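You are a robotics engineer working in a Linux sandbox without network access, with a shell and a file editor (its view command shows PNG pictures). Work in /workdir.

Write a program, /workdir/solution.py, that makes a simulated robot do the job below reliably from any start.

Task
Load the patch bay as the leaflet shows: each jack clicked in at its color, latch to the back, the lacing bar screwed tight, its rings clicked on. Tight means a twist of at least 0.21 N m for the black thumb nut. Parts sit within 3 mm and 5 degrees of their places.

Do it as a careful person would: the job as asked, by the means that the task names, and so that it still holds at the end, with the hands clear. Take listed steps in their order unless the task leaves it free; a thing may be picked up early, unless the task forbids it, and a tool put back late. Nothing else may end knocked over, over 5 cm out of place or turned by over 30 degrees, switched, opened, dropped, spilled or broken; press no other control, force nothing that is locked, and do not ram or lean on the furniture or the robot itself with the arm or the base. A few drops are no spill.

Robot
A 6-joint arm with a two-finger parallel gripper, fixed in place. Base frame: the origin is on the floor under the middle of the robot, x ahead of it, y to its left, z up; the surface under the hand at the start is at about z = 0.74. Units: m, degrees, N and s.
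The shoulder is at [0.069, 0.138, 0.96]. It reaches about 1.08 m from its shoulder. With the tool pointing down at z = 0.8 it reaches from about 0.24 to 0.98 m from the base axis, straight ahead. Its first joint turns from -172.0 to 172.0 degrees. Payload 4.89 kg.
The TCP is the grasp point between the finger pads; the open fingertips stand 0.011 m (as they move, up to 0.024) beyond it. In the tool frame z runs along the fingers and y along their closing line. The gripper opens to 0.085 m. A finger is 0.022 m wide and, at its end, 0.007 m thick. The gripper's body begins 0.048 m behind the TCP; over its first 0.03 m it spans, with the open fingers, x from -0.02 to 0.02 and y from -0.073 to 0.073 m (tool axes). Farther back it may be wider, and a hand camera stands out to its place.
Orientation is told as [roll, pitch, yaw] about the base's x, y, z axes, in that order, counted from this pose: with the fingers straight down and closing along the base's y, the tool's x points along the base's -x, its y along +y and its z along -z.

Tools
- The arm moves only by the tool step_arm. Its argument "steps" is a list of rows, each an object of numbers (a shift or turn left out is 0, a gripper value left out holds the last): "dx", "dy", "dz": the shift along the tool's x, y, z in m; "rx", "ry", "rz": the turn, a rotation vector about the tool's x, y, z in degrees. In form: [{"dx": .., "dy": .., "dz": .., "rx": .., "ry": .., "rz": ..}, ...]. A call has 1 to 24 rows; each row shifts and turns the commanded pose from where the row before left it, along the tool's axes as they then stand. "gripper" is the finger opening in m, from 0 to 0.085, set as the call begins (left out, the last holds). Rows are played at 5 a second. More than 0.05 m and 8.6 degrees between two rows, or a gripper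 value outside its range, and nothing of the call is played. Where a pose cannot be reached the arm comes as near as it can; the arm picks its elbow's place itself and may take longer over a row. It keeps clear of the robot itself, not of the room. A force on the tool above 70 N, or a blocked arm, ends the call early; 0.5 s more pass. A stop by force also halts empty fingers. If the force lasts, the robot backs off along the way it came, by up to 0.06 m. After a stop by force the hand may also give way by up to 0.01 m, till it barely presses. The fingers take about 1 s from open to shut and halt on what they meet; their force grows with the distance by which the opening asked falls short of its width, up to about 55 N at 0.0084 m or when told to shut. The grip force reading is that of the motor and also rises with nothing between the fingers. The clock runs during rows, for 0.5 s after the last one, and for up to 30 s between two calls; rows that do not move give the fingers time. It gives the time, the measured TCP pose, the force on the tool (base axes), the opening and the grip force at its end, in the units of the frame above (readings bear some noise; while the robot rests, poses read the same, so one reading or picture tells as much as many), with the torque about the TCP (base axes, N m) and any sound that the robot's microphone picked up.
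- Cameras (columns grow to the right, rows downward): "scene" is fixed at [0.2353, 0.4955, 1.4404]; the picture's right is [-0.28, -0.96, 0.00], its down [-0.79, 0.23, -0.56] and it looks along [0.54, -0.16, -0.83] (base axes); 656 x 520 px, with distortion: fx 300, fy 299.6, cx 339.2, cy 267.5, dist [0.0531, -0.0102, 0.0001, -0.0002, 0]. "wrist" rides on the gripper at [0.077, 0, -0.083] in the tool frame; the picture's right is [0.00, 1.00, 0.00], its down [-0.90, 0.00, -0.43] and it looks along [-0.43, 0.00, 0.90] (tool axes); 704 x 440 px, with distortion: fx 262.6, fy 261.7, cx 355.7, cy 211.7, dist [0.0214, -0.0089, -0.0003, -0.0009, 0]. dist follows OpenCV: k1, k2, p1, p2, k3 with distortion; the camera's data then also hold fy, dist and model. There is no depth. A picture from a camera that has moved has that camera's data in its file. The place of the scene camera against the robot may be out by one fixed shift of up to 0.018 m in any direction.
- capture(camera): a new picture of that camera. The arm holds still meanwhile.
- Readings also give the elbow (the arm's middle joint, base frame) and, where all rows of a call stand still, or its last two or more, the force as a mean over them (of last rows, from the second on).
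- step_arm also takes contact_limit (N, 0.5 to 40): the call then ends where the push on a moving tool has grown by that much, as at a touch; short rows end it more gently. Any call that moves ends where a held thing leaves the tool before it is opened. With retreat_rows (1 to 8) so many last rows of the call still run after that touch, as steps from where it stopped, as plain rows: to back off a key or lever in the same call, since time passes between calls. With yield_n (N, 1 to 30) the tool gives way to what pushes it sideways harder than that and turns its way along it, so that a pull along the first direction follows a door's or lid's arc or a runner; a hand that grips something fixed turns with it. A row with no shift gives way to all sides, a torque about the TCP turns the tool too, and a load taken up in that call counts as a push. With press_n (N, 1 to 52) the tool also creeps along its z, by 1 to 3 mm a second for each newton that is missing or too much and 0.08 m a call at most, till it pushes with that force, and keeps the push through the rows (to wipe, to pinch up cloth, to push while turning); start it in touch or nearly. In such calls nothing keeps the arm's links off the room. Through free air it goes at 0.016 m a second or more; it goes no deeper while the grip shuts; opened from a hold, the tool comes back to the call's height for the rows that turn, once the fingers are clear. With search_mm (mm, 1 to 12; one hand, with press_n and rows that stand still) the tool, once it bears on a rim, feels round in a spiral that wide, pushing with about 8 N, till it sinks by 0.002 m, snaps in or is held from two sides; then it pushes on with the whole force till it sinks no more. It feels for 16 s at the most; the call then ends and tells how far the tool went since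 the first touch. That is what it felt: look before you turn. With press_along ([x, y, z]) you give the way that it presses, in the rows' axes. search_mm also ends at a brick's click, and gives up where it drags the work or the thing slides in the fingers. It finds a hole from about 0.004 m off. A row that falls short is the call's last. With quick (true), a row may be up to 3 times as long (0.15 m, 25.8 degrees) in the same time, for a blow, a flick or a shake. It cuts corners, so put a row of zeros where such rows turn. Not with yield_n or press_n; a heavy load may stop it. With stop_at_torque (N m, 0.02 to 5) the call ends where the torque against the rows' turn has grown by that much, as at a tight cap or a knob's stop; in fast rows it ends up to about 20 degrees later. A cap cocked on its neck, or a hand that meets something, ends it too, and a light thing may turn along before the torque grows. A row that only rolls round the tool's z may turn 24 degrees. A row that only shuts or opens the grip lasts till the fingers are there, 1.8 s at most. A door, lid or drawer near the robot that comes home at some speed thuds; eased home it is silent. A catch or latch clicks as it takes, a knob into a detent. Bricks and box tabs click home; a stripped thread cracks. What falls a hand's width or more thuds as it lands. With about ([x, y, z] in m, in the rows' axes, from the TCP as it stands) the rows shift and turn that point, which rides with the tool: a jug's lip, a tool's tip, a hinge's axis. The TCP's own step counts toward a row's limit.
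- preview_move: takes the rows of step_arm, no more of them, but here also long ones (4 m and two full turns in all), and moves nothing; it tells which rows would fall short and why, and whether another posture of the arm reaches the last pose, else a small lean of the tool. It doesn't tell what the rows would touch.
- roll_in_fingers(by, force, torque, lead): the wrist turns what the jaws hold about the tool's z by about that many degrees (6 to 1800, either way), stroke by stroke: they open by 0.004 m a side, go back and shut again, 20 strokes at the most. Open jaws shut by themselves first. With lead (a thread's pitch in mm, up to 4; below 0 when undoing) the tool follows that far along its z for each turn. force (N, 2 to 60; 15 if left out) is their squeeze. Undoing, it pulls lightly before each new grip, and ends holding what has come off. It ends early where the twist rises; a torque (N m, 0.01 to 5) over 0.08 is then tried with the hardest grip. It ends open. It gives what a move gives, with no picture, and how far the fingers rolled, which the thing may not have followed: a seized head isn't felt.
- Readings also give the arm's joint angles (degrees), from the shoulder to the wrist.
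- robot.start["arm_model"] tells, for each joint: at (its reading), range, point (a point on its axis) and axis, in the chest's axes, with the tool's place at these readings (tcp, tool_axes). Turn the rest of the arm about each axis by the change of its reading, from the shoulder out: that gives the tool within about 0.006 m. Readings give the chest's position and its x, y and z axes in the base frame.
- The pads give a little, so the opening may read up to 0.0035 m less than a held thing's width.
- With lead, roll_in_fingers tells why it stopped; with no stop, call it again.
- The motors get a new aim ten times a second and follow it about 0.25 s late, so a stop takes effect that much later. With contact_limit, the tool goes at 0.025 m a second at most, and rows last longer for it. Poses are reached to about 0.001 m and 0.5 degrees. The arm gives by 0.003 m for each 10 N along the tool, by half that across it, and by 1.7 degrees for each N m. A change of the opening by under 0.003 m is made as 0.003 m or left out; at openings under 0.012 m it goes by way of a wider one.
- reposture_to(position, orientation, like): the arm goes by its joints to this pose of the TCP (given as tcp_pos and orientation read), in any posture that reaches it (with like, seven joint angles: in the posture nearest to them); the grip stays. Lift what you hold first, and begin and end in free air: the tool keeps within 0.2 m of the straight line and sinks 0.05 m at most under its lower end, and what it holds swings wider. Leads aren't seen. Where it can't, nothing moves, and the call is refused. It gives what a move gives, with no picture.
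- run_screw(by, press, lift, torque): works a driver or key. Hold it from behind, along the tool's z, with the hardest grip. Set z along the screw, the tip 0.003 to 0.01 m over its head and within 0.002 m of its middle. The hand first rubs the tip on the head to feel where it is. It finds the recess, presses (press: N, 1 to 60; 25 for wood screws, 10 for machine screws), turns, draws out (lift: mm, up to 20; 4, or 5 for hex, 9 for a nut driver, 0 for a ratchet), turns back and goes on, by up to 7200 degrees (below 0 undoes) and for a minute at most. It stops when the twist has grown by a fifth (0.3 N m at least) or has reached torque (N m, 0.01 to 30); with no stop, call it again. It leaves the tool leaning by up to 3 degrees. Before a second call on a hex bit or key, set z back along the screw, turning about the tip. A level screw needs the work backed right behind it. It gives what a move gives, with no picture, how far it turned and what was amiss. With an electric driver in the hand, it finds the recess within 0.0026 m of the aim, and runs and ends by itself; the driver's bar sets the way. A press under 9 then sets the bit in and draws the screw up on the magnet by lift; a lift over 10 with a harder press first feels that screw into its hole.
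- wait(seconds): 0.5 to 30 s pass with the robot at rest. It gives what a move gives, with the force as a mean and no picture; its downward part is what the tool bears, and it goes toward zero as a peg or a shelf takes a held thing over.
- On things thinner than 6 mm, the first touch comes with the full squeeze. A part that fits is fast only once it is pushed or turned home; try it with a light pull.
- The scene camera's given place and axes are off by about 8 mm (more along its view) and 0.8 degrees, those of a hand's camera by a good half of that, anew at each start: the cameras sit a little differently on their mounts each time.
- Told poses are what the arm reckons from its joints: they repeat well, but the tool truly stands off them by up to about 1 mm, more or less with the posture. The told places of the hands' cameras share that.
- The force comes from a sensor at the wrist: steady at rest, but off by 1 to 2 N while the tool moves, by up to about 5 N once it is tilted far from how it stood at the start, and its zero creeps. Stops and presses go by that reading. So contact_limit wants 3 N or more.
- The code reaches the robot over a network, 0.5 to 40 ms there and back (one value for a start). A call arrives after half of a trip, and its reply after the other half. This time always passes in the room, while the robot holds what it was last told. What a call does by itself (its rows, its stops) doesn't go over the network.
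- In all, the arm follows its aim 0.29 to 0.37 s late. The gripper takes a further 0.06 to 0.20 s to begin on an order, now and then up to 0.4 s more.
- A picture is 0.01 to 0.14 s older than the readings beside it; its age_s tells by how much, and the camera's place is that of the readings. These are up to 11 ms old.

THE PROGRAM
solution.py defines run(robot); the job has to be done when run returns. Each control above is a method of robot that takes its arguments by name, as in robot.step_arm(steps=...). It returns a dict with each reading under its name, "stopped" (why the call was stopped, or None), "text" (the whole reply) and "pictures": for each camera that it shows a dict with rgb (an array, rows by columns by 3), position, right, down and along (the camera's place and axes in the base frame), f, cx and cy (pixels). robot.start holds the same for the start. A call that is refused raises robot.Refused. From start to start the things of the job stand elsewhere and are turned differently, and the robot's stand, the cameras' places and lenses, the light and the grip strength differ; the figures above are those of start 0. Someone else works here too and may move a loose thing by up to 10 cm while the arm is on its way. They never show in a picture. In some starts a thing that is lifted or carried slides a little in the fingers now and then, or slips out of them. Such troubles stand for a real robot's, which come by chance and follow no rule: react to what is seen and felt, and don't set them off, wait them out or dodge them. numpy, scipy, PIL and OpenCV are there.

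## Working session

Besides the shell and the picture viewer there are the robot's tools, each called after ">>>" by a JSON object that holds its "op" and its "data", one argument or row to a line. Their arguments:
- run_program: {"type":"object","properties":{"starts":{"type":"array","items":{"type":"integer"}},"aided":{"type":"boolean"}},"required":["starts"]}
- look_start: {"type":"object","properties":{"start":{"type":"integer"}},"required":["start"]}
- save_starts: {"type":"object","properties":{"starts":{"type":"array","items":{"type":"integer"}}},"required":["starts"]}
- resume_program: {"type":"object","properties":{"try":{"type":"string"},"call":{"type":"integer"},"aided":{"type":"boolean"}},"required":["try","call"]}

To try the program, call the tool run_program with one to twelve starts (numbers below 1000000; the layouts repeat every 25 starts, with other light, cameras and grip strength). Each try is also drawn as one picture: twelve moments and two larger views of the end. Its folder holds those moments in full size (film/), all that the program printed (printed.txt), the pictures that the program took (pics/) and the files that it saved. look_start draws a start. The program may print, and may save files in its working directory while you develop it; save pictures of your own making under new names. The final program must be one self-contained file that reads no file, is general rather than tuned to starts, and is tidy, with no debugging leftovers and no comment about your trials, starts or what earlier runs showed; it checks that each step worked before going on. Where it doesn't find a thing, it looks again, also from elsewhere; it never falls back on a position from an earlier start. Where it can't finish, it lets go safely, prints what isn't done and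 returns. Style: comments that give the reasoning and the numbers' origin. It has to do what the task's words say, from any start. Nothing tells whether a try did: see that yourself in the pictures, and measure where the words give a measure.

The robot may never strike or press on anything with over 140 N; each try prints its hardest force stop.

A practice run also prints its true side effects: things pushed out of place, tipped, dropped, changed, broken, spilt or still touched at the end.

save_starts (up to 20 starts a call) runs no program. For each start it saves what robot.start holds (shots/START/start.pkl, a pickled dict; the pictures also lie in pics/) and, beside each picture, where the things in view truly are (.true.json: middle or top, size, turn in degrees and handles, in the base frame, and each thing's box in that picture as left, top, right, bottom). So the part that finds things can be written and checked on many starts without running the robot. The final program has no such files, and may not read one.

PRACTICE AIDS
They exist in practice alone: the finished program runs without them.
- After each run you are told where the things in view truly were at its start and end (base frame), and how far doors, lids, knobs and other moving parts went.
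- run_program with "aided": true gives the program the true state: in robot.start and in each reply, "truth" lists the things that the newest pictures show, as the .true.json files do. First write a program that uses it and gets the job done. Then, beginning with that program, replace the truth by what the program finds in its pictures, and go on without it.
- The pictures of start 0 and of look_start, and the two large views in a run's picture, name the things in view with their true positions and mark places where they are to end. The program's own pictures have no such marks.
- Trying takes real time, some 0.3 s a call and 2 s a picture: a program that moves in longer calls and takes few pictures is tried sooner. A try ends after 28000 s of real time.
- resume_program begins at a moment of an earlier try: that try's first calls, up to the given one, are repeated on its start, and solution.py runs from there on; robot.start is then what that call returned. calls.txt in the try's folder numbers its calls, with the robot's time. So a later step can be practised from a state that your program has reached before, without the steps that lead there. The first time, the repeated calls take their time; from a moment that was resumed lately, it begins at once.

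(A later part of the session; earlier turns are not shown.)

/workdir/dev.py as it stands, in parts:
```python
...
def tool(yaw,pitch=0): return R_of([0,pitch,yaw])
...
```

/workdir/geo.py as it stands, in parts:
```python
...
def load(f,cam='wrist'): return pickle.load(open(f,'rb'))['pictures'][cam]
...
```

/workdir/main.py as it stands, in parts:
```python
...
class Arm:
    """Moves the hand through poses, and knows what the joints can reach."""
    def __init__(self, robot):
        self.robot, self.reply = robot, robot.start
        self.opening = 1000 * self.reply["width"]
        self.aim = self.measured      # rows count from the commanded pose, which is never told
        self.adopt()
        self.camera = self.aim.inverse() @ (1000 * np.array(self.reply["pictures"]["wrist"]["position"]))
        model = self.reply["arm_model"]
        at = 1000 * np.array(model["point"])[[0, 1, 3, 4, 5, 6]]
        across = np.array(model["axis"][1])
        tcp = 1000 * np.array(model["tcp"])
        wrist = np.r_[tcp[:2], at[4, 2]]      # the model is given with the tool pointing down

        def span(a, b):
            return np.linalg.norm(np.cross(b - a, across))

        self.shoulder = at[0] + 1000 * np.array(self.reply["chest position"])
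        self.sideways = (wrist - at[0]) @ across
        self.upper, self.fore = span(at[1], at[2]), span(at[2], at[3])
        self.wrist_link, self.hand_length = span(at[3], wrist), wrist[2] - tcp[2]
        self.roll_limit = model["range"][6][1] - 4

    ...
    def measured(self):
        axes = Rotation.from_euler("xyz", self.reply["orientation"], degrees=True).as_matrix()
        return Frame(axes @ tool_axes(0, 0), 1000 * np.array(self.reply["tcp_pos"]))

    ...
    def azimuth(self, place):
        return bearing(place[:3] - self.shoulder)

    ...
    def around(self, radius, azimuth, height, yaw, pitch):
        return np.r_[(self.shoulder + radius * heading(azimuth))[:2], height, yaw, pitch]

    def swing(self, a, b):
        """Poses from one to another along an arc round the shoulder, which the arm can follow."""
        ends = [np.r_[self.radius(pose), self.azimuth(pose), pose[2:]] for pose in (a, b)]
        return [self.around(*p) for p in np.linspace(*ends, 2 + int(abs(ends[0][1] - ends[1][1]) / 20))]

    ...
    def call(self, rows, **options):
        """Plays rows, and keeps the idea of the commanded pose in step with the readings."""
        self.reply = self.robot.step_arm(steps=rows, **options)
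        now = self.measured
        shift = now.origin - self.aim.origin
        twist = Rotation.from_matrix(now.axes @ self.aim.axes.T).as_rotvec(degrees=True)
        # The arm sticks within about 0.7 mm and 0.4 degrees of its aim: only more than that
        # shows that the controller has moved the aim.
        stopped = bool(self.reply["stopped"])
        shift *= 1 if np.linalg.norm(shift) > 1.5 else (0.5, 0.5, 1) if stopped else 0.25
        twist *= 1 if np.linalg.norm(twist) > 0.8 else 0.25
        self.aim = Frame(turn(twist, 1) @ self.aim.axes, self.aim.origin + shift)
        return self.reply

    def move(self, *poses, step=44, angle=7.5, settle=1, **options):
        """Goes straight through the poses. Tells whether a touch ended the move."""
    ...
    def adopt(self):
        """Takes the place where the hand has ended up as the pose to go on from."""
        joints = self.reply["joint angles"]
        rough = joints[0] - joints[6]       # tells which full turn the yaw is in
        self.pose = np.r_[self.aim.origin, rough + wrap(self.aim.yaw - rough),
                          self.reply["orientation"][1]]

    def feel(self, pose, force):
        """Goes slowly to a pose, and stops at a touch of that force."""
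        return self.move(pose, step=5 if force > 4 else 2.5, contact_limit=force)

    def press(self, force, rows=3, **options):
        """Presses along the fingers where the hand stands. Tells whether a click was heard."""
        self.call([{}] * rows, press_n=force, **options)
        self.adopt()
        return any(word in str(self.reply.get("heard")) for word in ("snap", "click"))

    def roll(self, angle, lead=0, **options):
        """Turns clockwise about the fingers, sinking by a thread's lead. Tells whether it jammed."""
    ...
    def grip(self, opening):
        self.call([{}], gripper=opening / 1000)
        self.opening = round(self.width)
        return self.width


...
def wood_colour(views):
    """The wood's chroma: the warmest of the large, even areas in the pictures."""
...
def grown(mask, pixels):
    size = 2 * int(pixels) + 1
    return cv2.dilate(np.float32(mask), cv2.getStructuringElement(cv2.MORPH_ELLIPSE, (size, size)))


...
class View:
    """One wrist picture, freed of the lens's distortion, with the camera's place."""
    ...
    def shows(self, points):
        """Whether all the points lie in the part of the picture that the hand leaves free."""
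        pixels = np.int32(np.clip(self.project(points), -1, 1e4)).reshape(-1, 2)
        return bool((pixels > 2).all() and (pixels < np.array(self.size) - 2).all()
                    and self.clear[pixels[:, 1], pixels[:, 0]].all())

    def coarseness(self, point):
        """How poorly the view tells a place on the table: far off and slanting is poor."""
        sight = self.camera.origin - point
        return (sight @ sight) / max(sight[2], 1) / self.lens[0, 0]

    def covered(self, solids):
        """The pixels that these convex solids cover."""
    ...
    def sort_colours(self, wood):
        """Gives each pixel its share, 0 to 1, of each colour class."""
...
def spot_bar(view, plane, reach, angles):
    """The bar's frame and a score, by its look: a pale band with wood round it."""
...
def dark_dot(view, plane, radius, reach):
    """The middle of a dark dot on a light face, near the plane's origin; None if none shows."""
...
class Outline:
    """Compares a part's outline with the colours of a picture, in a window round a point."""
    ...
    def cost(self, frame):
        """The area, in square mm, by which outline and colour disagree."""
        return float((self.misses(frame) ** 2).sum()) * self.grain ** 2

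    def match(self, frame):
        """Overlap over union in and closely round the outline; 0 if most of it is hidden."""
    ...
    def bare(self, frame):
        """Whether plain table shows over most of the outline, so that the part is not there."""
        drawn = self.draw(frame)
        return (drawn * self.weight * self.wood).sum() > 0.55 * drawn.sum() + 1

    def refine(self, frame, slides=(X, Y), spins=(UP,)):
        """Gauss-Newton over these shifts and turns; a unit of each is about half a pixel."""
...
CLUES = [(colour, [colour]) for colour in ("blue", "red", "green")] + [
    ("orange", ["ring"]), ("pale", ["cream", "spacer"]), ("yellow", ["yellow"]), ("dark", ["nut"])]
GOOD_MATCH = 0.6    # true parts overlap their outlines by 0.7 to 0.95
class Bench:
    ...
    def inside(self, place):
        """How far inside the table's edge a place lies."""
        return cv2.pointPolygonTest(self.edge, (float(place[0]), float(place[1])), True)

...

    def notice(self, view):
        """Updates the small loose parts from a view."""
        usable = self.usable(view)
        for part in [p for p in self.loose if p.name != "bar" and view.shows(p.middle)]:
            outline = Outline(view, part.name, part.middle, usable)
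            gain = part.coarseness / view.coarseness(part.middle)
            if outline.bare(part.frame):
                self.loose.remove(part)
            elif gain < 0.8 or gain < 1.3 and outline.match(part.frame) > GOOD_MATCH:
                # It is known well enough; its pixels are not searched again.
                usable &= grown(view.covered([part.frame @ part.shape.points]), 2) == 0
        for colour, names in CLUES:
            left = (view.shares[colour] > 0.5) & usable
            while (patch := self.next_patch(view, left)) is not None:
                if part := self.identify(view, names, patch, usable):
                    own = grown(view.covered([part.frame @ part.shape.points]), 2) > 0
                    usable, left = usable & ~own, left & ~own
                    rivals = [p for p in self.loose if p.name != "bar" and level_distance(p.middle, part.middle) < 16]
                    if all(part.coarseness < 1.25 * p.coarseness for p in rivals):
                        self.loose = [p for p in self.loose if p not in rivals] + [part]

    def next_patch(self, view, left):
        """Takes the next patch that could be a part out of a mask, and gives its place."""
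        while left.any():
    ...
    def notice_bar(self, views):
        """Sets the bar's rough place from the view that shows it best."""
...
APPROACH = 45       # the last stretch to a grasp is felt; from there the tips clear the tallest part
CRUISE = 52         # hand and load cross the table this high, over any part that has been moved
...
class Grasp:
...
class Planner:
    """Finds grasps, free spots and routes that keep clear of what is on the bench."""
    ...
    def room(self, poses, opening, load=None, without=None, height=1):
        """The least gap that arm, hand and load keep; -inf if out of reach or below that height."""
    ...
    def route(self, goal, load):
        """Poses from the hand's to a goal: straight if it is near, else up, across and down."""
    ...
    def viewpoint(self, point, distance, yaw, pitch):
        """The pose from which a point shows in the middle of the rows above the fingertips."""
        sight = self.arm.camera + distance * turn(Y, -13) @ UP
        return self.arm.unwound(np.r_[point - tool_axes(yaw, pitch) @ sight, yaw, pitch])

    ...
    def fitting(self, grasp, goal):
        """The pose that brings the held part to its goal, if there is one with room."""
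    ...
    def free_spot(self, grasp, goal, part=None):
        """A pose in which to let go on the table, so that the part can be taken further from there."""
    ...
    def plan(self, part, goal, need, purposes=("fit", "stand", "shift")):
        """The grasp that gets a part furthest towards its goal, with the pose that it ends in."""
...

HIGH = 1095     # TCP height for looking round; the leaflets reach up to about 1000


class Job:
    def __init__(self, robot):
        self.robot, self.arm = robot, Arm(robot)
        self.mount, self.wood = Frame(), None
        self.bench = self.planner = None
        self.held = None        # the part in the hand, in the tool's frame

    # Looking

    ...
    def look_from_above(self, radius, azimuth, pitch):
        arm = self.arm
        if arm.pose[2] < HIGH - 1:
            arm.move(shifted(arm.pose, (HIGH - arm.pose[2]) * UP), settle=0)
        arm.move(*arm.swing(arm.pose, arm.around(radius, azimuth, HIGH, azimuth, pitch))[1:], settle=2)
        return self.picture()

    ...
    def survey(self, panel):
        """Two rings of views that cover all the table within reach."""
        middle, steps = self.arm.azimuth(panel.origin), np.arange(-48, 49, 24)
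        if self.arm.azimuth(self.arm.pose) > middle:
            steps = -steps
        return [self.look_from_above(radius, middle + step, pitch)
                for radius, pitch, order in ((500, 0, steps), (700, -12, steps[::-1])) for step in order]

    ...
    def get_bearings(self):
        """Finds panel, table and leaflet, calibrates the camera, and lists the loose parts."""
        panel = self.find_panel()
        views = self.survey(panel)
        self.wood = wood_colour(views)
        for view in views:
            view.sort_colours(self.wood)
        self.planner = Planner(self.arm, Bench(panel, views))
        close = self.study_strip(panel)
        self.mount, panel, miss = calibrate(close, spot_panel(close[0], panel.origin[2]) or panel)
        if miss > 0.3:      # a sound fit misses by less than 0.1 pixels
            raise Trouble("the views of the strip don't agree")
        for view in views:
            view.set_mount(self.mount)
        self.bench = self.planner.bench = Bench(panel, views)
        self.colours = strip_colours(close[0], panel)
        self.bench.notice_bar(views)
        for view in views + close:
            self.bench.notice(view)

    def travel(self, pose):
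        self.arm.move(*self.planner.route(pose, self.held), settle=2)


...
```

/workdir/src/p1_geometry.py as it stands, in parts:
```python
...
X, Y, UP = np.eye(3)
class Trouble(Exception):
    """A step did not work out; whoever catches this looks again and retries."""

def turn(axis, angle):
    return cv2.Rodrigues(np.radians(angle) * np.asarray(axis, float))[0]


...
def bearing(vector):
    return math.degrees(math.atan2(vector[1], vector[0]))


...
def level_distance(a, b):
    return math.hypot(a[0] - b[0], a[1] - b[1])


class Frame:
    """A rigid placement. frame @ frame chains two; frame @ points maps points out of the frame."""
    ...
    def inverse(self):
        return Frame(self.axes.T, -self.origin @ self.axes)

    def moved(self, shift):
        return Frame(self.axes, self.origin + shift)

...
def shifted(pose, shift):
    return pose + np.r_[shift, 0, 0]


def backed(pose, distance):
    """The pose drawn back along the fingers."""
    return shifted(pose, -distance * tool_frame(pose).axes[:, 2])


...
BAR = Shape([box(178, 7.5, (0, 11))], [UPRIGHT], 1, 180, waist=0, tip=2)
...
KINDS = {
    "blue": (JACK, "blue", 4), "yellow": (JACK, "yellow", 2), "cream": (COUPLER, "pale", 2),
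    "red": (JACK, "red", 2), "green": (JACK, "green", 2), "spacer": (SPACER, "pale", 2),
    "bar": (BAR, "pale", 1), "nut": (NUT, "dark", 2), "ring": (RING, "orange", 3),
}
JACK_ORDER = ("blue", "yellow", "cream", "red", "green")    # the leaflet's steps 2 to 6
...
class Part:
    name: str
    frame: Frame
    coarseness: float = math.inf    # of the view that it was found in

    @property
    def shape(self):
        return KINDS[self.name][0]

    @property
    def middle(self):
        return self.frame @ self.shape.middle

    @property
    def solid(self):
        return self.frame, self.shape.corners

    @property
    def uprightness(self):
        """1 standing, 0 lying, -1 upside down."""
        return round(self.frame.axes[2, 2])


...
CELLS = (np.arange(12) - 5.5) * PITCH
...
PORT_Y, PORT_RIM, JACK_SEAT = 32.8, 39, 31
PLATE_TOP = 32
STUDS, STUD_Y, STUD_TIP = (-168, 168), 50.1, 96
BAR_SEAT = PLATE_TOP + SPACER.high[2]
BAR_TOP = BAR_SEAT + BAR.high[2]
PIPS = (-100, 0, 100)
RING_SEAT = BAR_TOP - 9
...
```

```bash
cd /workdir; cat > sub.py <<'E'
def sub(f,*pairs):
    f='/workdir/src/'+f; s=open(f).read()
    for a,b in pairs:
        assert s.count(a)==1,(f,s.count(a),a)
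        s=s.replace(a,b)
    open(f,'w').write(s)
def swap(f,a,b,new):
    f='/workdir/src/'+f; s=open(f).read(); i=s.index(a); j=s.index(b,i) if b else len(s)
    open(f,'w').write(s[:i]+new+s[j:])
E
python - <<'E'
from sub import *
sub('p1_geometry.py',("    coarseness: float = math.inf    # of the view that it was found in\n","""    coarseness: float = math.inf    # of the view that it was found in
    placed: bool = False            # the hand has put it there, so its heading is known
"""))
sub('p2_arm.py',('''        stopped = bool(self.reply["stopped"])
''','''        stopped = self.reply["stopped"] or "press_n" in options
'''))
swap('p5_bench.py',"    def notice(self","        for colour, names in CLUES",'''    def notice(self, view):
        """Updates the small loose parts from a view, and gives those that it shows well."""
        usable, seen = self.usable(view), []
        known = [p for p in self.loose if p.name != "bar" and view.shows(p.middle)]
        areas = {p: grown(view.covered([p.frame @ p.shape.points]), 2) > 0 for p in known}
        for part in known:
            others = sum((areas[p] & ~areas[part] for p in known if p is not part), 0) > 0
            outline = Outline(view, part.name, part.middle, usable & np.logical_not(others))
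            gain = part.coarseness / view.coarseness(part.middle)
            if outline.bare(part.frame):
                self.loose.remove(part)
            elif gain < 0.8:        # an earlier view has shown it better
                usable &= ~areas[part]
            elif (gain < 1.3 or part.placed) and view.shows(part.frame @ part.shape.points):
                frame = outline.refine(part.frame)
                if outline.match(frame) > GOOD_MATCH + 0.12:
                    part.frame, part.coarseness = frame, view.coarseness(part.middle)
                    usable &= grown(view.covered([frame @ part.shape.points]), 2) == 0
                    seen.append(part)
''')
sub('p5_bench.py',('''                        self.loose = [p for p in self.loose if p not in rivals] + [part]
''','''                        self.loose = [p for p in self.loose if p not in rivals] + [part]
                        seen.append(part)
        return seen
'''))
swap('p6_job.py',"    def travel(self, pose)",None,'''    def look_at(self, point, distance, yaws=None):
        """A view of a place, with as little turning and tilting of the hand as will do."""
        arm = self.arm
        yaws = arm.pose[3] + np.arange(0, 360, 30) if yaws is None else yaws
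        for pitch, extra in ((5, 0), (5, 40), (-12, 20), (-12, 70), (-25, 60), (-32, 140)):
            poses = [self.planner.viewpoint(point, distance + extra, yaw, pitch) for yaw in yaws]
            for pose in sorted(poses, key=lambda pose: abs(pose[3] - arm.pose[3])):
                if self.planner.room([pose], arm.opening, height=CRUISE) > 15:
                    self.travel(pose)
                    return self.picture()
        raise Trouble("there is no room to look at a place")

    def search(self, name):
        """Looks for a kind of part that is not on the list, ever more thoroughly, till it is."""
        bench = self.bench

        def views():
            # It is most likely near where a part was last missed: a shove carries 100 mm.
            if self.missed is not None:
                yield self.look_at(self.missed, 330)
            for part in list(bench.loose):      # from afar a spacer can pass for a coupler
                if KINDS[part.name][1] == KINDS[name][1] and part.coarseness > 1:
                    yield self.look_at(part.middle, 170)
            yield from self.survey(bench.panel)
            for y, x in itertools.product((-140, 130, -10), range(-600, 601, 200)):
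                place = bench.panel @ (x, y, 0)
                if bench.inside(place) > 0 and self.arm.radius(place) < 1100:
                    yield self.look_at(place, 280)

        for view in views():
            bench.notice_bar([view]) if name == "bar" else bench.notice(view)
            if any(part.name == name for part in bench.loose):
                return
        raise Missing(f"no loose {name} part shows anywhere")

    def examine(self, part, grasp):
        """Looks closely at a part before it is taken. Gives it as it then shows, or None."""
        if part.name == "bar":
            return self.examine_bar(part)
        place, seen = part.middle, []
        # From just behind the grasp it shows between the fingers, unless the camera hangs low.
        pose = backed(grasp.pose, 70)
        if grasp.pose[4] > -10 and self.planner.room([pose], grasp.opening) > 8:
            self.open(max(grasp.opening, round(grasp.width + 12)))
            self.travel(pose)
            seen = [p for p in self.bench.notice(self.picture()) if level_distance(p.middle, place) < 16]
        if not seen:
            seen = [p for p in self.bench.notice(self.look_at(place, 150)) if level_distance(p.middle, place) < 16]
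        if not seen and part in self.bench.loose:
            self.bench.loose.remove(part)
        if not seen:
            self.missed = place
        return seen[0] if seen else None

    def examine_bar(self, bar):
        """Sets the bar's frame from its two holes, since they have to meet the studs."""
        for distance in (210, 280):
            view = self.look_at(bar.middle, distance, (bar.frame.yaw + 90, bar.frame.yaw - 90))
            _, rough = spot_bar(view, bar.frame, 40, np.arange(-8, 8.5, 0.5))
            holes = [dark_dot(view, rough @ Frame(origin=(x, 0, BAR.high[2])), 3.7, 6) for x in STUDS]
            if all(hole is not None for hole in holes) \\
                    and abs(level_distance(*holes) - np.ptp(STUDS)) < 3:
                bar.frame = Frame(turn(UP, bearing(holes[1] - holes[0])),
                                  np.mean(holes, axis=0) - BAR.high[2] * UP)
                return bar
        self.bench.loose.remove(bar)
        self.missed = bar.middle
        return None

    def check_grip(self):
        """Fits the held part in a picture, which also tells on which side a jack's latch is."""
        view, held = self.picture(), self.held
        outline = Outline(view, held.name, view.tool @ held.middle, view.clear, doubt=1)
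        # The latch holds the jack's body 3 mm off one pad, and that gap shows plainly.
        fits = [outline.refine(view.tool @ Frame(turn(UP, angle)) @ held.frame, view.tool.axes.T[:1], ())
                for angle in range(0, 360 if held.shape.period == 360 else 1, 180)]
        frame = min(fits, key=outline.cost)
        slide = (view.tool.inverse() @ (frame @ held.shape.middle) - held.middle)[0]
        note("grip", held.name, [round(outline.cost(f)) for f in fits], round(outline.match(frame), 2), round(slide, 1))
        if frame is not fits[0]:
            held.frame = Frame(turn(UP, 180)) @ held.frame

    # Moving and handling

    def travel(self, pose):
        self.arm.move(*self.planner.route(pose, self.held), settle=2)

    def open(self, opening):
        if abs(self.arm.width - opening) > 1.5:
            self.arm.grip(opening)

    def over(self, pose):
        """How high the hand stands over a pose."""
        return self.arm.measured.origin[2] - pose[2]

    def pick(self, part, grasp):
        arm = self.arm
        self.open(grasp.opening)
        self.travel(backed(grasp.pose, APPROACH))
        self.missed = part.middle
        if arm.feel(grasp.pose, 8):
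            part.coarseness, part.placed = math.inf, False
            raise Trouble(f"the fingers met something on the way to the {part.name} part")
        # The pads centre the part and square it; the other ways it stays where it lay.
        lag = (arm.measured.inverse() @ grasp.pose[:3]) * (1, 0, 1)
        width = arm.grip(0)
        note("pick", part.name, grasp.purpose, grasp.pose.round(1), grasp.opening, "width", round(width, 1), lag.round(1))
        if abs(width - grasp.width) > 2.2:
            part.coarseness, part.placed = math.inf, False
            arm.grip(grasp.opening)
            raise Trouble(f"the grip on the {part.name} part is {width:.1f} mm, not {grasp.width:.1f}")
        self.bench.loose.remove(part)
        self.held = Part(part.name, grasp.held.frame.moved(lag))

    def let_go(self, play):
        """Opens by so much to each side and draws back. Gives the part where it has been left."""
        part = Part(self.held.name, self.arm.measured @ self.held.frame, placed=True)
        self.arm.grip(self.arm.width + 2 * play)
        self.held = None
        self.arm.move(backed(self.arm.pose, APPROACH), step=15, settle=0)
        return part

    def put(self, pose):
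        self.travel(shifted(pose, 12 * UP))
        touched = self.arm.feel(shifted(pose, -8 * UP), 4)
        note("put", pose.round(1), touched, round(self.over(pose), 1))
        part = self.let_go(6)
        self.bench.loose.append(part)
        return part

    def choose(self, name, goal):
        """The part to take next for a kind, and its grasp: one of that kind, or one in its way."""
        if not any(part.name == name for part in self.bench.loose):
            self.search(name)
        parts = sorted((part for part in self.bench.loose if part.name == name),
                       key=lambda part: level_distance(part.middle, self.arm.pose))
        for need, part in itertools.product((3, 1), parts):
            if grasp := self.planner.plan(part, goal, need):
                return part, grasp
        for part in sorted(self.bench.loose, key=lambda part: level_distance(part.middle, parts[0].middle))[1:4]:
            if part.name != "bar" and (grasp := self.planner.plan(part, goal, 1, ("shift",))):
                return part, grasp
        parts[0].coarseness = math.inf
        self.bench.notice(self.look_at(parts[0].middle, 150))
        raise Trouble(f"there is no room to take a {name} part")

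    def fetch(self, name, goal):
        """Gets a part into the grip that it is fitted in, and gives the pose that fits it."""
        for _ in range(8):
            part, grasp = self.choose(name, goal)
            purposes = ("fit", "stand", "shift") if part.name == name else ("shift",)
            part = self.examine(part, grasp)
            if part is None or part.name != grasp.held.name:
                continue
            grasp = self.planner.plan(part, goal, 3, purposes) or self.planner.plan(part, goal, 1, purposes)
            if grasp is None:
                continue
            self.pick(part, grasp)
            if grasp.purpose != "fit":
                self.put(grasp.end)
                continue
            self.arm.move(shifted(self.arm.pose, 40 * UP), step=20)
            if name != "bar":
                self.check_grip()
            grasp.held = self.held
            if (pose := self.planner.fitting(grasp, goal)) is not None:
                return pose
            break
        raise Trouble(f"no {name} part could be brought into the right grip")

    # Fitting

    def lower(self, pose, entry):
        """Feels down from above where the part would first touch; gives the height that is left."""
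        self.travel(shifted(pose, (entry + 9) * UP))
        hover(self)
        self.arm.feel(shifted(pose, -3 * UP), 4)
        note("touch", round(self.over(pose), 1), (self.bench.panel.inverse() @ self.arm.measured.origin).round(1))
        return self.over(pose)

    def holds_fast(self):
        """Takes off the push, and tries the part with a light pull."""
        self.arm.press(2, rows=5)
        return self.arm.feel(shifted(self.arm.pose, 6 * UP), 4)

    def click_in(self, pose, entry):
        arm = self.arm
        if self.lower(pose, entry) > entry + 4:
            raise Trouble("the part meets something above its place")
        clicked = arm.press(25, search_mm=3)
        note("search", clicked, round(self.over(pose), 1), (self.bench.panel.inverse() @ self.arm.measured.origin).round(1), arm.reply["stopped"])
        for force in (38, 50):      # push fits need up to 45 N; more is safe once it has gone in
            if not clicked and self.over(pose) < entry - 2.5:
                clicked = arm.press(force, rows=5)
                note("press", force, clicked, round(self.over(pose), 1))
        if clicked and self.over(pose) < entry - 3:
            arm.press(2, rows=5)
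        elif self.over(pose) > 2 or not self.holds_fast():
            arm.press(2, rows=5)
            raise Trouble("the part did not click in")
        self.let_go(3.5)

    def slide_on(self, pose, entry):
        gap = self.lower(pose, entry)
        for _ in range(3):
            if gap > 3:
                self.arm.press(10, search_mm=2.5)
                self.arm.press(2, rows=4)
                self.arm.feel(np.r_[self.arm.pose[:2], pose[2] - 3, self.arm.pose[3:]], 4)
                gap = self.over(pose)
                note("slide", round(gap, 1), (self.bench.panel.inverse() @ self.arm.measured.origin).round(1))
        if gap > 3:
            raise Trouble("the part does not go down over the stud")
        self.let_go(4)

    def screw_on(self, pose, entry):
        """Starts a nut on its stud, runs it down in long strokes and tightens it."""
        arm = self.arm
        first = np.r_[pose[:3], arm.azimuth(pose) - 10 + STROKE / 2, 0]
        self.lower(first, entry)
        arm.press(8, search_mm=2)
        # It is turned under a light push, and not let go, until the thread has caught.
        arm.roll(STROKE, press_n=6)
        height = self.over(pose)
        if not self.holds_fast():
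            raise Trouble("the nut's thread did not catch")
        self.held = None
        note("caught", round(height, 1))
        for _ in range(16):     # it has some 7 turns to go
            arm.grip(37)
            arm.roll(arm.pose[3] - first[3])
            arm.move(shifted(first, max(height, 0) * UP))
            if abs(arm.grip(0) - 27) > 2.5:
                raise Trouble("the nut is no longer on its stud")
            jammed = arm.roll(STROKE, LEAD, stop_at_torque=0.1)
            height -= LEAD * (first[3] - arm.pose[3]) / 360
            note("stroke", jammed, round(height, 1), round(self.over(pose), 1), arm.reply["force"], arm.reply["torque"])
            if jammed and self.tighten():
                arm.move(backed(arm.pose, APPROACH), step=15)
                return
        raise Missing("the nut does not come tight")

    def tighten(self):
        """Twists the nut to 0.32 N m, which is 0.21 and the 0.1 by which a reading may be off."""
        arm = self.arm
        arm.grip(37)
        arm.roll(arm.pose[3] - arm.azimuth(arm.pose))
        arm.reply = self.robot.roll_in_fingers(by=90, force=30, torque=0.32, lead=LEAD)
        arm.aim, arm.opening = arm.measured, round(arm.width)
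        arm.adopt()
        note("tighten", arm.reply["stopped"], arm.reply.get("fingers rolled"), arm.width)
        return "rose to the torque" in (arm.reply["stopped"] or "")

    # The steps

    def recover(self):
        """Gets clear after a trouble; a part that is still in the hand goes back on the table."""
        arm = self.arm
        arm.adopt()
        if self.held:
            before = arm.opening
            if arm.grip(0) > before - 8:
                grasp = Grasp("shift", arm.pose, arm.width, self.held, arm.pose[4])
                pose = self.planner.free_spot(grasp, self.bench.panel)
                if pose is None:
                    raise Missing("there is no free spot to put a part down")
                self.put(pose).placed = False
                return
            self.held, self.missed = None, np.r_[arm.pose[:2], self.bench.floor]
        self.open(max(arm.width, 30))
        if arm.pose[2] < self.bench.floor + 150:
            arm.move(backed(arm.pose, APPROACH), step=15, contact_limit=15)

    def install(self, name, place, method, entry):
        goal = self.bench.panel @ Frame(origin=place)
        for attempt in range(6):
            try:
                if attempt:
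                    self.recover()
                method(self.fetch(name, goal), entry)
                self.bench.fitted.append(Part(name, goal))
                return
            except Trouble as trouble:
                print(f"{name}: {trouble}")
        raise Missing(f"the {name} part would not go in")

    def steps(self):
        """The leaflet's steps in order: kind, place, method, and how far above it first touches."""
        for name in JACK_ORDER:
            for x, colour in zip(CELLS, self.colours):
                if colour == name:
                    yield name, (x, PORT_Y, JACK_SEAT), self.click_in, PORT_RIM - JACK_SEAT
        for x in STUDS:
            yield "spacer", (x, STUD_Y, PLATE_TOP), self.slide_on, STUD_TIP - PLATE_TOP
        yield "bar", (0, STUD_Y, BAR_SEAT), self.slide_on, STUD_TIP - BAR_SEAT
        for x in STUDS:
            yield "nut", (x, STUD_Y, BAR_TOP), self.screw_on, STUD_TIP - BAR_TOP
        for x in PIPS:
            yield "ring", (x, STUD_Y, RING_SEAT), self.click_in, BAR_TOP - RING_SEAT


def note(*a):
    pass


def hover(job):
    pass


def run(robot):
    job = Job(robot)
    job.get_bearings()
    for step in job.steps():
        job.install(*step)
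''')
sub('p6_job.py',('''        self.held = None        # the part in the hand, in the tool's frame
''','''        self.held = None        # the part in the hand, in the tool's frame
        self.missed = None      # where a part was last not found, or lost
'''),
('''HIGH = 1095     # TCP height for looking round; the leaflets reach up to about 1000
''','''HIGH = 1095     # TCP height for looking round; the leaflets reach up to about 1000
STROKE = 300    # what the last joint can turn in one go, with 25 degrees to spare at each end
LEAD = 1.0      # the studs are M6
'''),
('''        return [self.look_from_above(radius, middle + step, pitch)
                for radius, pitch, order in ((500, 0, steps), (700, -12, steps[::-1])) for step in order]''','''        for radius, pitch, order in ((500, 0, steps), (730, -18, steps[::-1])):
            for step in order:
                yield self.look_from_above(radius, middle + step, pitch)'''),
("        views = self.survey(panel)\n","        views = list(self.survey(panel))\n"),
('''        if arm.pose[2] < HIGH - 1:
            arm.move(shifted(arm.pose, (HIGH - arm.pose[2]) * UP), settle=0)
        arm.move(*arm.swing(arm.pose, arm.around(radius, azimuth, HIGH, azimuth, pitch))[1:], settle=2)
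''','''        pose = arm.around(radius, azimuth, HIGH, azimuth, pitch)
        if self.planner:
            self.travel(pose)
        else:
            above = np.r_[arm.pose[:2], HIGH, arm.pose[3:]]
            arm.move(above, *arm.swing(above, pose)[1:], settle=2)
'''))
sub('p1_geometry.py',('''def turn(axis, angle):''','''class Missing(Exception):
    """A step cannot be done at all."""


def turn(axis, angle):'''))
E
./build.sh; cat > devrun.py <<'E'
import pickle, time, numpy as np, traceback, os, json
import main as M
np.set_printoptions(suppress=True,linewidth=200)
CFG=json.load(open('/workdir/cfg.json'))
class Rob:
    def __init__(s,r): s.r=r; s.start=r.start; s.Refused=r.Refused; s.n=0; s.last=r.start
    def __getattr__(s,k):
        f=getattr(s.r,k)
        def g(**kw):
            r=f(**kw); s.n+=1; s.last=r
            if k!='capture':
                LOG.write(f"   #{s.n} {k} {len(kw.get('steps',[]))} { {a:b for a,b in kw.items() if a!='steps'} } t={r['time']} {r['tcp_pos']} {r['orientation']} F={r['force']} w={r['width']} {r['stopped'] or ''} {r.get('heard') or ''}\n"); LOG.flush()
            return r
        return g
LOG=open('log.txt','w')
def run(robot):
    r=Rob(robot); t=time.time()
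    def note(*a):
        print(f'[{r.n}]',*a,file=LOG); LOG.flush()
    M.note=note
    M.print=lambda *a:(note('!!',*a),print(f'[{r.n}]',*a))
    def picture(job):
        rep=job.robot.capture(camera='wrist'); p=rep['pictures']['wrist']
        pickle.dump((p,job.arm.measured,job.arm.width,job.held,job.bench and job.bench.loose,rep.get('truth')),open('V%04d.pkl'%r.n,'wb'))
        v=M.View(p,job.arm.measured,job.arm.width,job.mount)
        if job.wood is None: job.wood=M.wood_colour([v])
        v.sort_colours(job.wood); return v
    M.Job.picture=picture
    M.hover=lambda job:(job.picture(),note('hover',job.held.name))
    job=M.Job(r)
    try:
        k0=0
        if CFG.get('resume'):
            d=pickle.load(open(CFG['resume'],'rb')); k0=d['k']; r.n=d['n']
            job.mount,job.wood,job.bench,job.colours,job.missed=d['s']; job.arm.__dict__.update(d['arm']); job.planner=M.Planner(job.arm,job.bench)
        else: job.get_bearings()
        b=job.bench
        note('bearings',b.panel.origin.round(1),round(b.panel.yaw,2),job.mount.origin.round(1),''.join(c[0] for c in job.colours),{k:sum(p.name==k for p in b.loose)-M.KINDS[k][2] for k in M.KINDS if sum(p.name==k for p in b.loose)!=M.KINDS[k][2]})
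        for k,step in enumerate(job.steps()):
            if k<k0: continue
            pickle.dump(dict(k=k,n=r.n,s=(job.mount,job.wood,job.bench,job.colours,job.missed),arm={a:b for a,b in job.arm.__dict__.items() if a!='robot'}),open('K%02d_%d.pkl'%(k,r.n),'wb'))
            if k>=CFG.get('stop',99): break
            note('== step',k,step[0],'t',job.arm.reply['time'],'real',round(time.time()-t))
            job.install(*step)
        print('done',r.n,round(time.time()-t))
    except Exception: print(traceback.format_exc()[-900:]); traceback.print_exc(file=LOG); LOG.flush()
E
sed -i 's/        self.camera = self.aim.inverse() @ (1000 \* np.array(self.reply\["pictures"\]\["wrist"\]\["position"\]))/        self.camera = self.aim.inverse() @ (1000 * np.array(self.reply["pictures"]["wrist"]["position"]))/' src/p2_arm.py
cat > t7.py <<'E'
from off import *
import sys,time
np.set_printoptions(suppress=True)
class R: pass
for s in map(int,sys.argv[1:]):
    r=R(); r.start=pickle.load(open(f'shots/{s}/start.pkl','rb')); arm=Arm(r); b=pickle.load(open(f'v/bench{s}.pkl','rb'))[0]; P=Planner(arm,b)
    for p in b.loose:
        p.placed=False
        t=time.time(); place={'bar':(0,STUD_Y,BAR_SEAT),'spacer':(168,STUD_Y,32),'nut':(-168,STUD_Y,85),'ring':(0,STUD_Y,76)}.get(p.name,(-132,PORT_Y,31))
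        g=P.plan(p,b.panel@Frame(origin=place),3)
        print(s,p.name,p.uprightness,(b.panel.inverse()@p.middle).round()[:2],g and (g.purpose,g.pose[3:].round(),g.opening,round(g.room,1),(b.panel.inverse()@g.end[:3]).round(),g.end[3:].round()),round(time.time()-t,1))
E
python t3.py runs/021_start0 runs/021_start7 >/dev/null; python t7.py 0 7
```

```text
0 bar 1 [-84. 135.] ('fit', array([-84.,   0.]), 27, 12, array([ 0., 50., 99.]), array([-90.,   0.])) 0.0
0 red 0 [ 278. -154.] ('stand', array([-69.,  45.]), 35, 12, array([ 242., -143.,   33.]), array([-81., -45.])) 0.0
0 nut 1 [ 347. -124.] ('fit', array([0., 0.]), 39, 12, array([-168.,   50.,  113.]), array([-0.,  0.])) 0.1
0 blue 0 [ 170. -139.] ('stand', array([75., 45.]), 35, 12, array([ 110., -175.,   33.]), array([-34., -45.])) 0.0
0 red 0 [ 194. -191.] ('stand', array([-117.,  -37.]), 35, np.float64(10.6), array([ 117., -151.,   31.]), array([-62.,  53.])) 0.6
0 green 0 [206. -84.] ('stand', array([74., 45.]), 35, 12, array([237., -76.,  33.]), array([101., -45.])) 0.0
0 blue 0 [-264. -234.] ('stand', array([ 1., 45.]), 35, 12, array([-236.,  -97.,   33.]), array([ 14., -45.])) 0.0
0 blue 0 [-326.  -67.] ('stand', array([-115.,   45.]), 35, 12, array([-253.,  -92.,   33.]), array([-46., -45.])) 0.0
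0 ring 0 [-257.   51.] ('shift', array([35.,  0.]), 46, 12, array([-243.,  -68.,   24.]), array([14.,  0.])) 0.1
0 ring 0 [-419.  -83.] ('shift', array([ 46., -15.]), 56, 12, array([-234.,  -86.,   25.]), array([ 44., -15.])) 0.0
0 cream 0 [-284. -145.] ('stand', array([ 52., -45.]), 35, np.float64(11.2), array([-253.,  -92.,   33.]), array([134.,  45.])) 0.0
0 yellow 0 [-221. -161.] ('stand', array([ 41., -45.]), 35, 12, array([-196., -143.,   33.]), array([-13.,  45.])) 0.0
0 nut 1 [-319.   42.] ('shift', array([-60.,  15.]), 38, 12, array([-234.,  -74.,   27.]), array([-46.,  15.])) 0.3
0 green 1 [662. 280.] ('fit', array([-85.,   0.]), 35, 12, array([-132.,   34.,   65.]), array([90.,  0.])) 0.0
0 ring 0 [289.  89.] ('stand', array([-104.,   45.]), 46, 12, array([288.,  87.,  28.]), array([-121.,  -45.])) 0.1
0 spacer 1 [460.  73.] ('fit', array([-0.,  0.]), 27, 12, array([168.,  50.,  75.]), array([-0.,  0.])) 0.1
0 blue 0 [-50. -69.] ('stand', array([-65.,  45.]), 35, np.float64(10.0), array([-24., -88.,  33.]), array([ 63., -45.])) 0.3
0 green 0 [ 62. -92.] ('stand', array([76., 45.]), 35, 12, array([ 48., -96.,  33.]), array([ 27., -45.])) 0.0
0 cream 0 [ -10. -147.] ('shift', array([-52.,   0.]), 35, 12, array([  -4., -140.,   25.]), array([94.,  0.])) 0.2
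0 spacer 1 [ -64. -147.] ('fit', array([0., 0.]), 27, 12, array([168.,  50.,  75.]), array([-0.,  0.])) 0.1
0 yellow 0 [-161.  -63.] ('shift', array([44.,  0.]), 35, 12, array([-158.,  -79.,   25.]), array([130.,   0.])) 0.1
7 bar 1 [-23. 177.] ('fit', array([-43.,   0.]), 27, 12, array([-0., 50., 99.]), array([-45.,   0.])) 0.0
7 red 0 [ 323. -182.] ('shift', array([9., 0.]), 44, 12, array([ 320., -160.,   24.]), array([32.,  0.])) 0.1
7 cream 0 [276. -87.] ('stand', array([-49.,  45.]), 35, 12, array([262., -77.,  33.]), array([-54., -45.])) 0.0
7 red 0 [ 131. -188.] ('stand', array([112.,  45.]), 35, 12, array([ 158., -157.,   33.]), array([143., -45.])) 0.0
7 blue 0 [-257.  -27.] ('shift', array([71., 15.]), 45, 12, array([-169.,  -60.,   27.]), array([134.,  15.])) 0.2
7 blue 0 [-374.  -41.] ('shift', array([-64.,   0.]), 35, 12, array([-358., -138.,   25.]), array([179.,   0.])) 0.7
7 ring 1 [-308.  -74.] ('fit', array([-47.,   0.]), 36, 12, array([ -0.,  50., 109.]), array([-45.,   0.])) 0.0
7 ring 0 [-369.   98.] ('shift', array([-48.,  30.]), 56, 12, array([-174.,  -80.,   26.]), array([135.,  30.])) 0.1
7 cream 0 [-316.   62.] ('shift', array([-23.,   0.]), 35, 12, array([-164.,  -78.,   25.]), array([105.,   0.])) 0.1
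7 spacer 1 [-229.  -78.] ('fit', array([0., 0.]), 27, 12, array([168.,  50.,  75.]), array([15.,  0.])) 0.1
7 yellow 0 [-172. -183.] ('stand', array([  4., -45.]), 35, 12, array([-166., -149.,   33.]), array([-9., 45.])) 0.0
7 nut 1 [-255.  189.] ('shift', array([-75.,  15.]), 39, 12, array([-152.,  -84.,   27.]), array([-75.,  15.])) 0.2
7 green 1 [660. 256.] ('shift', array([-37., -15.]), 35, 12, array([531., 160.,  33.]), array([-43., -15.])) 0.1
7 ring 0 [238.  77.] ('shift', array([-62.,  30.]), 56, np.float64(10.9), array([272., 145.,  26.]), array([-23.,  30.])) 0.2
7 spacer 1 [404. 103.] ('fit', array([-0.,  0.]), 27, 12, array([168.,  50.,  75.]), array([15.,  0.])) 0.1
7 nut 1 [326.  80.] ('fit', array([-0.,  0.]), 39, 12, array([-168.,   50.,  113.]), array([15.,  0.])) 0.1
7 blue 0 [-21. -62.] ('shift', array([-31.,   0.]), 44, 12, array([-20., -60.,  24.]), array([64.,  0.])) 0.7
7 green 0 [ 83. -77.] ('stand', array([ 13., -45.]), 35, 12, array([118., -77.,  33.]), array([-35.,  45.])) 0.0
7 blue 0 [ -16. -125.] ('stand', array([-39.,  45.]), 35, 12, array([ -38., -138.,   33.]), array([-52., -45.])) 0.0
7 yellow 0 [ -83. -107.] ('stand', array([115.,  45.]), 35, 12, array([ -85., -110.,   33.]), array([102., -45.])) 0.0
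7 green 0 [  51. -143.] ('stand', array([99., 45.]), 35, 12, array([  77., -164.,   33.]), array([122., -45.])) 0.1
```

```bash
cd /workdir; ls; cat build.sh; cat devrun.py; cat solution.py; wc -l src/*
```

```text
__pycache__
ba.py
base0.py
build.sh
cal0.npy
cal0.py
crop.py
dev.py
devrun.py
geo.py
he0.npy
kin0.py
main.py
meas.py
mont.py
off.py
pics
runs
shots
solution.py
src
start0
sub.py
t1.py
t2.py
t3.py
t4.py
t5.py
t6.py
t7.py
v
#!/bin/bash
cd /workdir && cat src/p[0-9]*.py > main.py
import pickle, time, numpy as np, traceback, os, json
import main as M
np.set_printoptions(suppress=True,linewidth=200)
CFG=json.load(open('/workdir/cfg.json'))
class Rob:
    def __init__(s,r): s.r=r; s.start=r.start; s.Refused=r.Refused; s.n=0; s.last=r.start
    def __getattr__(s,k):
        f=getattr(s.r,k)
        def g(**kw):
            r=f(**kw); s.n+=1; s.last=r
            if k!='capture':
                LOG.write(f"   #{s.n} {k} {len(kw.get('steps',[]))} { {a:b for a,b in kw.items() if a!='steps'} } t={r['time']} {r['tcp_pos']} {r['orientation']} F={r['force']} w={r['width']} {r['stopped'] or ''} {r.get('heard') or ''}\n"); LOG.flush()
            return r
        return g
LOG=open('log.txt','w')
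def run(robot):
    r=Rob(robot); t=time.time()
    def note(*a):
        print(f'[{r.n}]',*a,file=LOG); LOG.flush()
    M.note=note
    M.print=lambda *a:(note('!!',*a),print(f'[{r.n}]',*a))
    def picture(job):
        rep=job.robot.capture(camera='wrist'); p=rep['pictures']['wrist']
        pickle.dump((p,job.arm.measured,job.arm.width,job.held,job.bench and job.bench.loose,rep.get('truth')),open('V%04d.pkl'%r.n,'wb'))
        v=M.View(p,job.arm.measured,job.arm.width,job.mount)
        if job.wood is None: job.wood=M.wood_colour([v])
        v.sort_colours(job.wood); return v
    M.Job.picture=picture
    M.hover=lambda job:(job.picture(),note('hover',job.held.name))
    job=M.Job(r)
    try:
        k0=0
        if CFG.get('resume'):
            d=pickle.load(open(CFG['resume'],'rb')); k0=d['k']; r.n=d['n']
            job.mount,job.wood,job.bench,job.colours,job.missed=d['s']; job.arm.__dict__.update(d['arm']); job.planner=M.Planner(job.arm,job.bench)
        else: job.get_bearings()
        b=job.bench
        note('bearings',b.panel.origin.round(1),round(b.panel.yaw,2),job.mount.origin.round(1),''.join(c[0] for c in job.colours),{k:sum(p.name==k for p in b.loose)-M.KINDS[k][2] for k in M.KINDS if sum(p.name==k for p in b.loose)!=M.KINDS[k][2]})
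        for k,step in enumerate(job.steps()):
            if k<k0: continue
            pickle.dump(dict(k=k,n=r.n,s=(job.mount,job.wood,job.bench,job.colours,job.missed),arm={a:b for a,b in job.arm.__dict__.items() if a!='robot'}),open('K%02d_%d.pkl'%(k,r.n),'wb'))
            if k>=CFG.get('stop',99): break
            note('== step',k,step[0],'t',job.arm.reply['time'],'real',round(time.time()-t))
            job.install(*step)
        print('done',r.n,round(time.time()-t))
    except Exception: print(traceback.format_exc()[-900:]); traceback.print_exc(file=LOG); LOG.flush()
import sys; sys.path.insert(0,'/workdir')
from devrun import run
  238 src/p1_geometry.py
  175 src/p2_arm.py
  146 src/p3_view.py
  285 src/p4_find.py
  297 src/p5_bench.py
  401 src/p6_job.py
 1542 total
```

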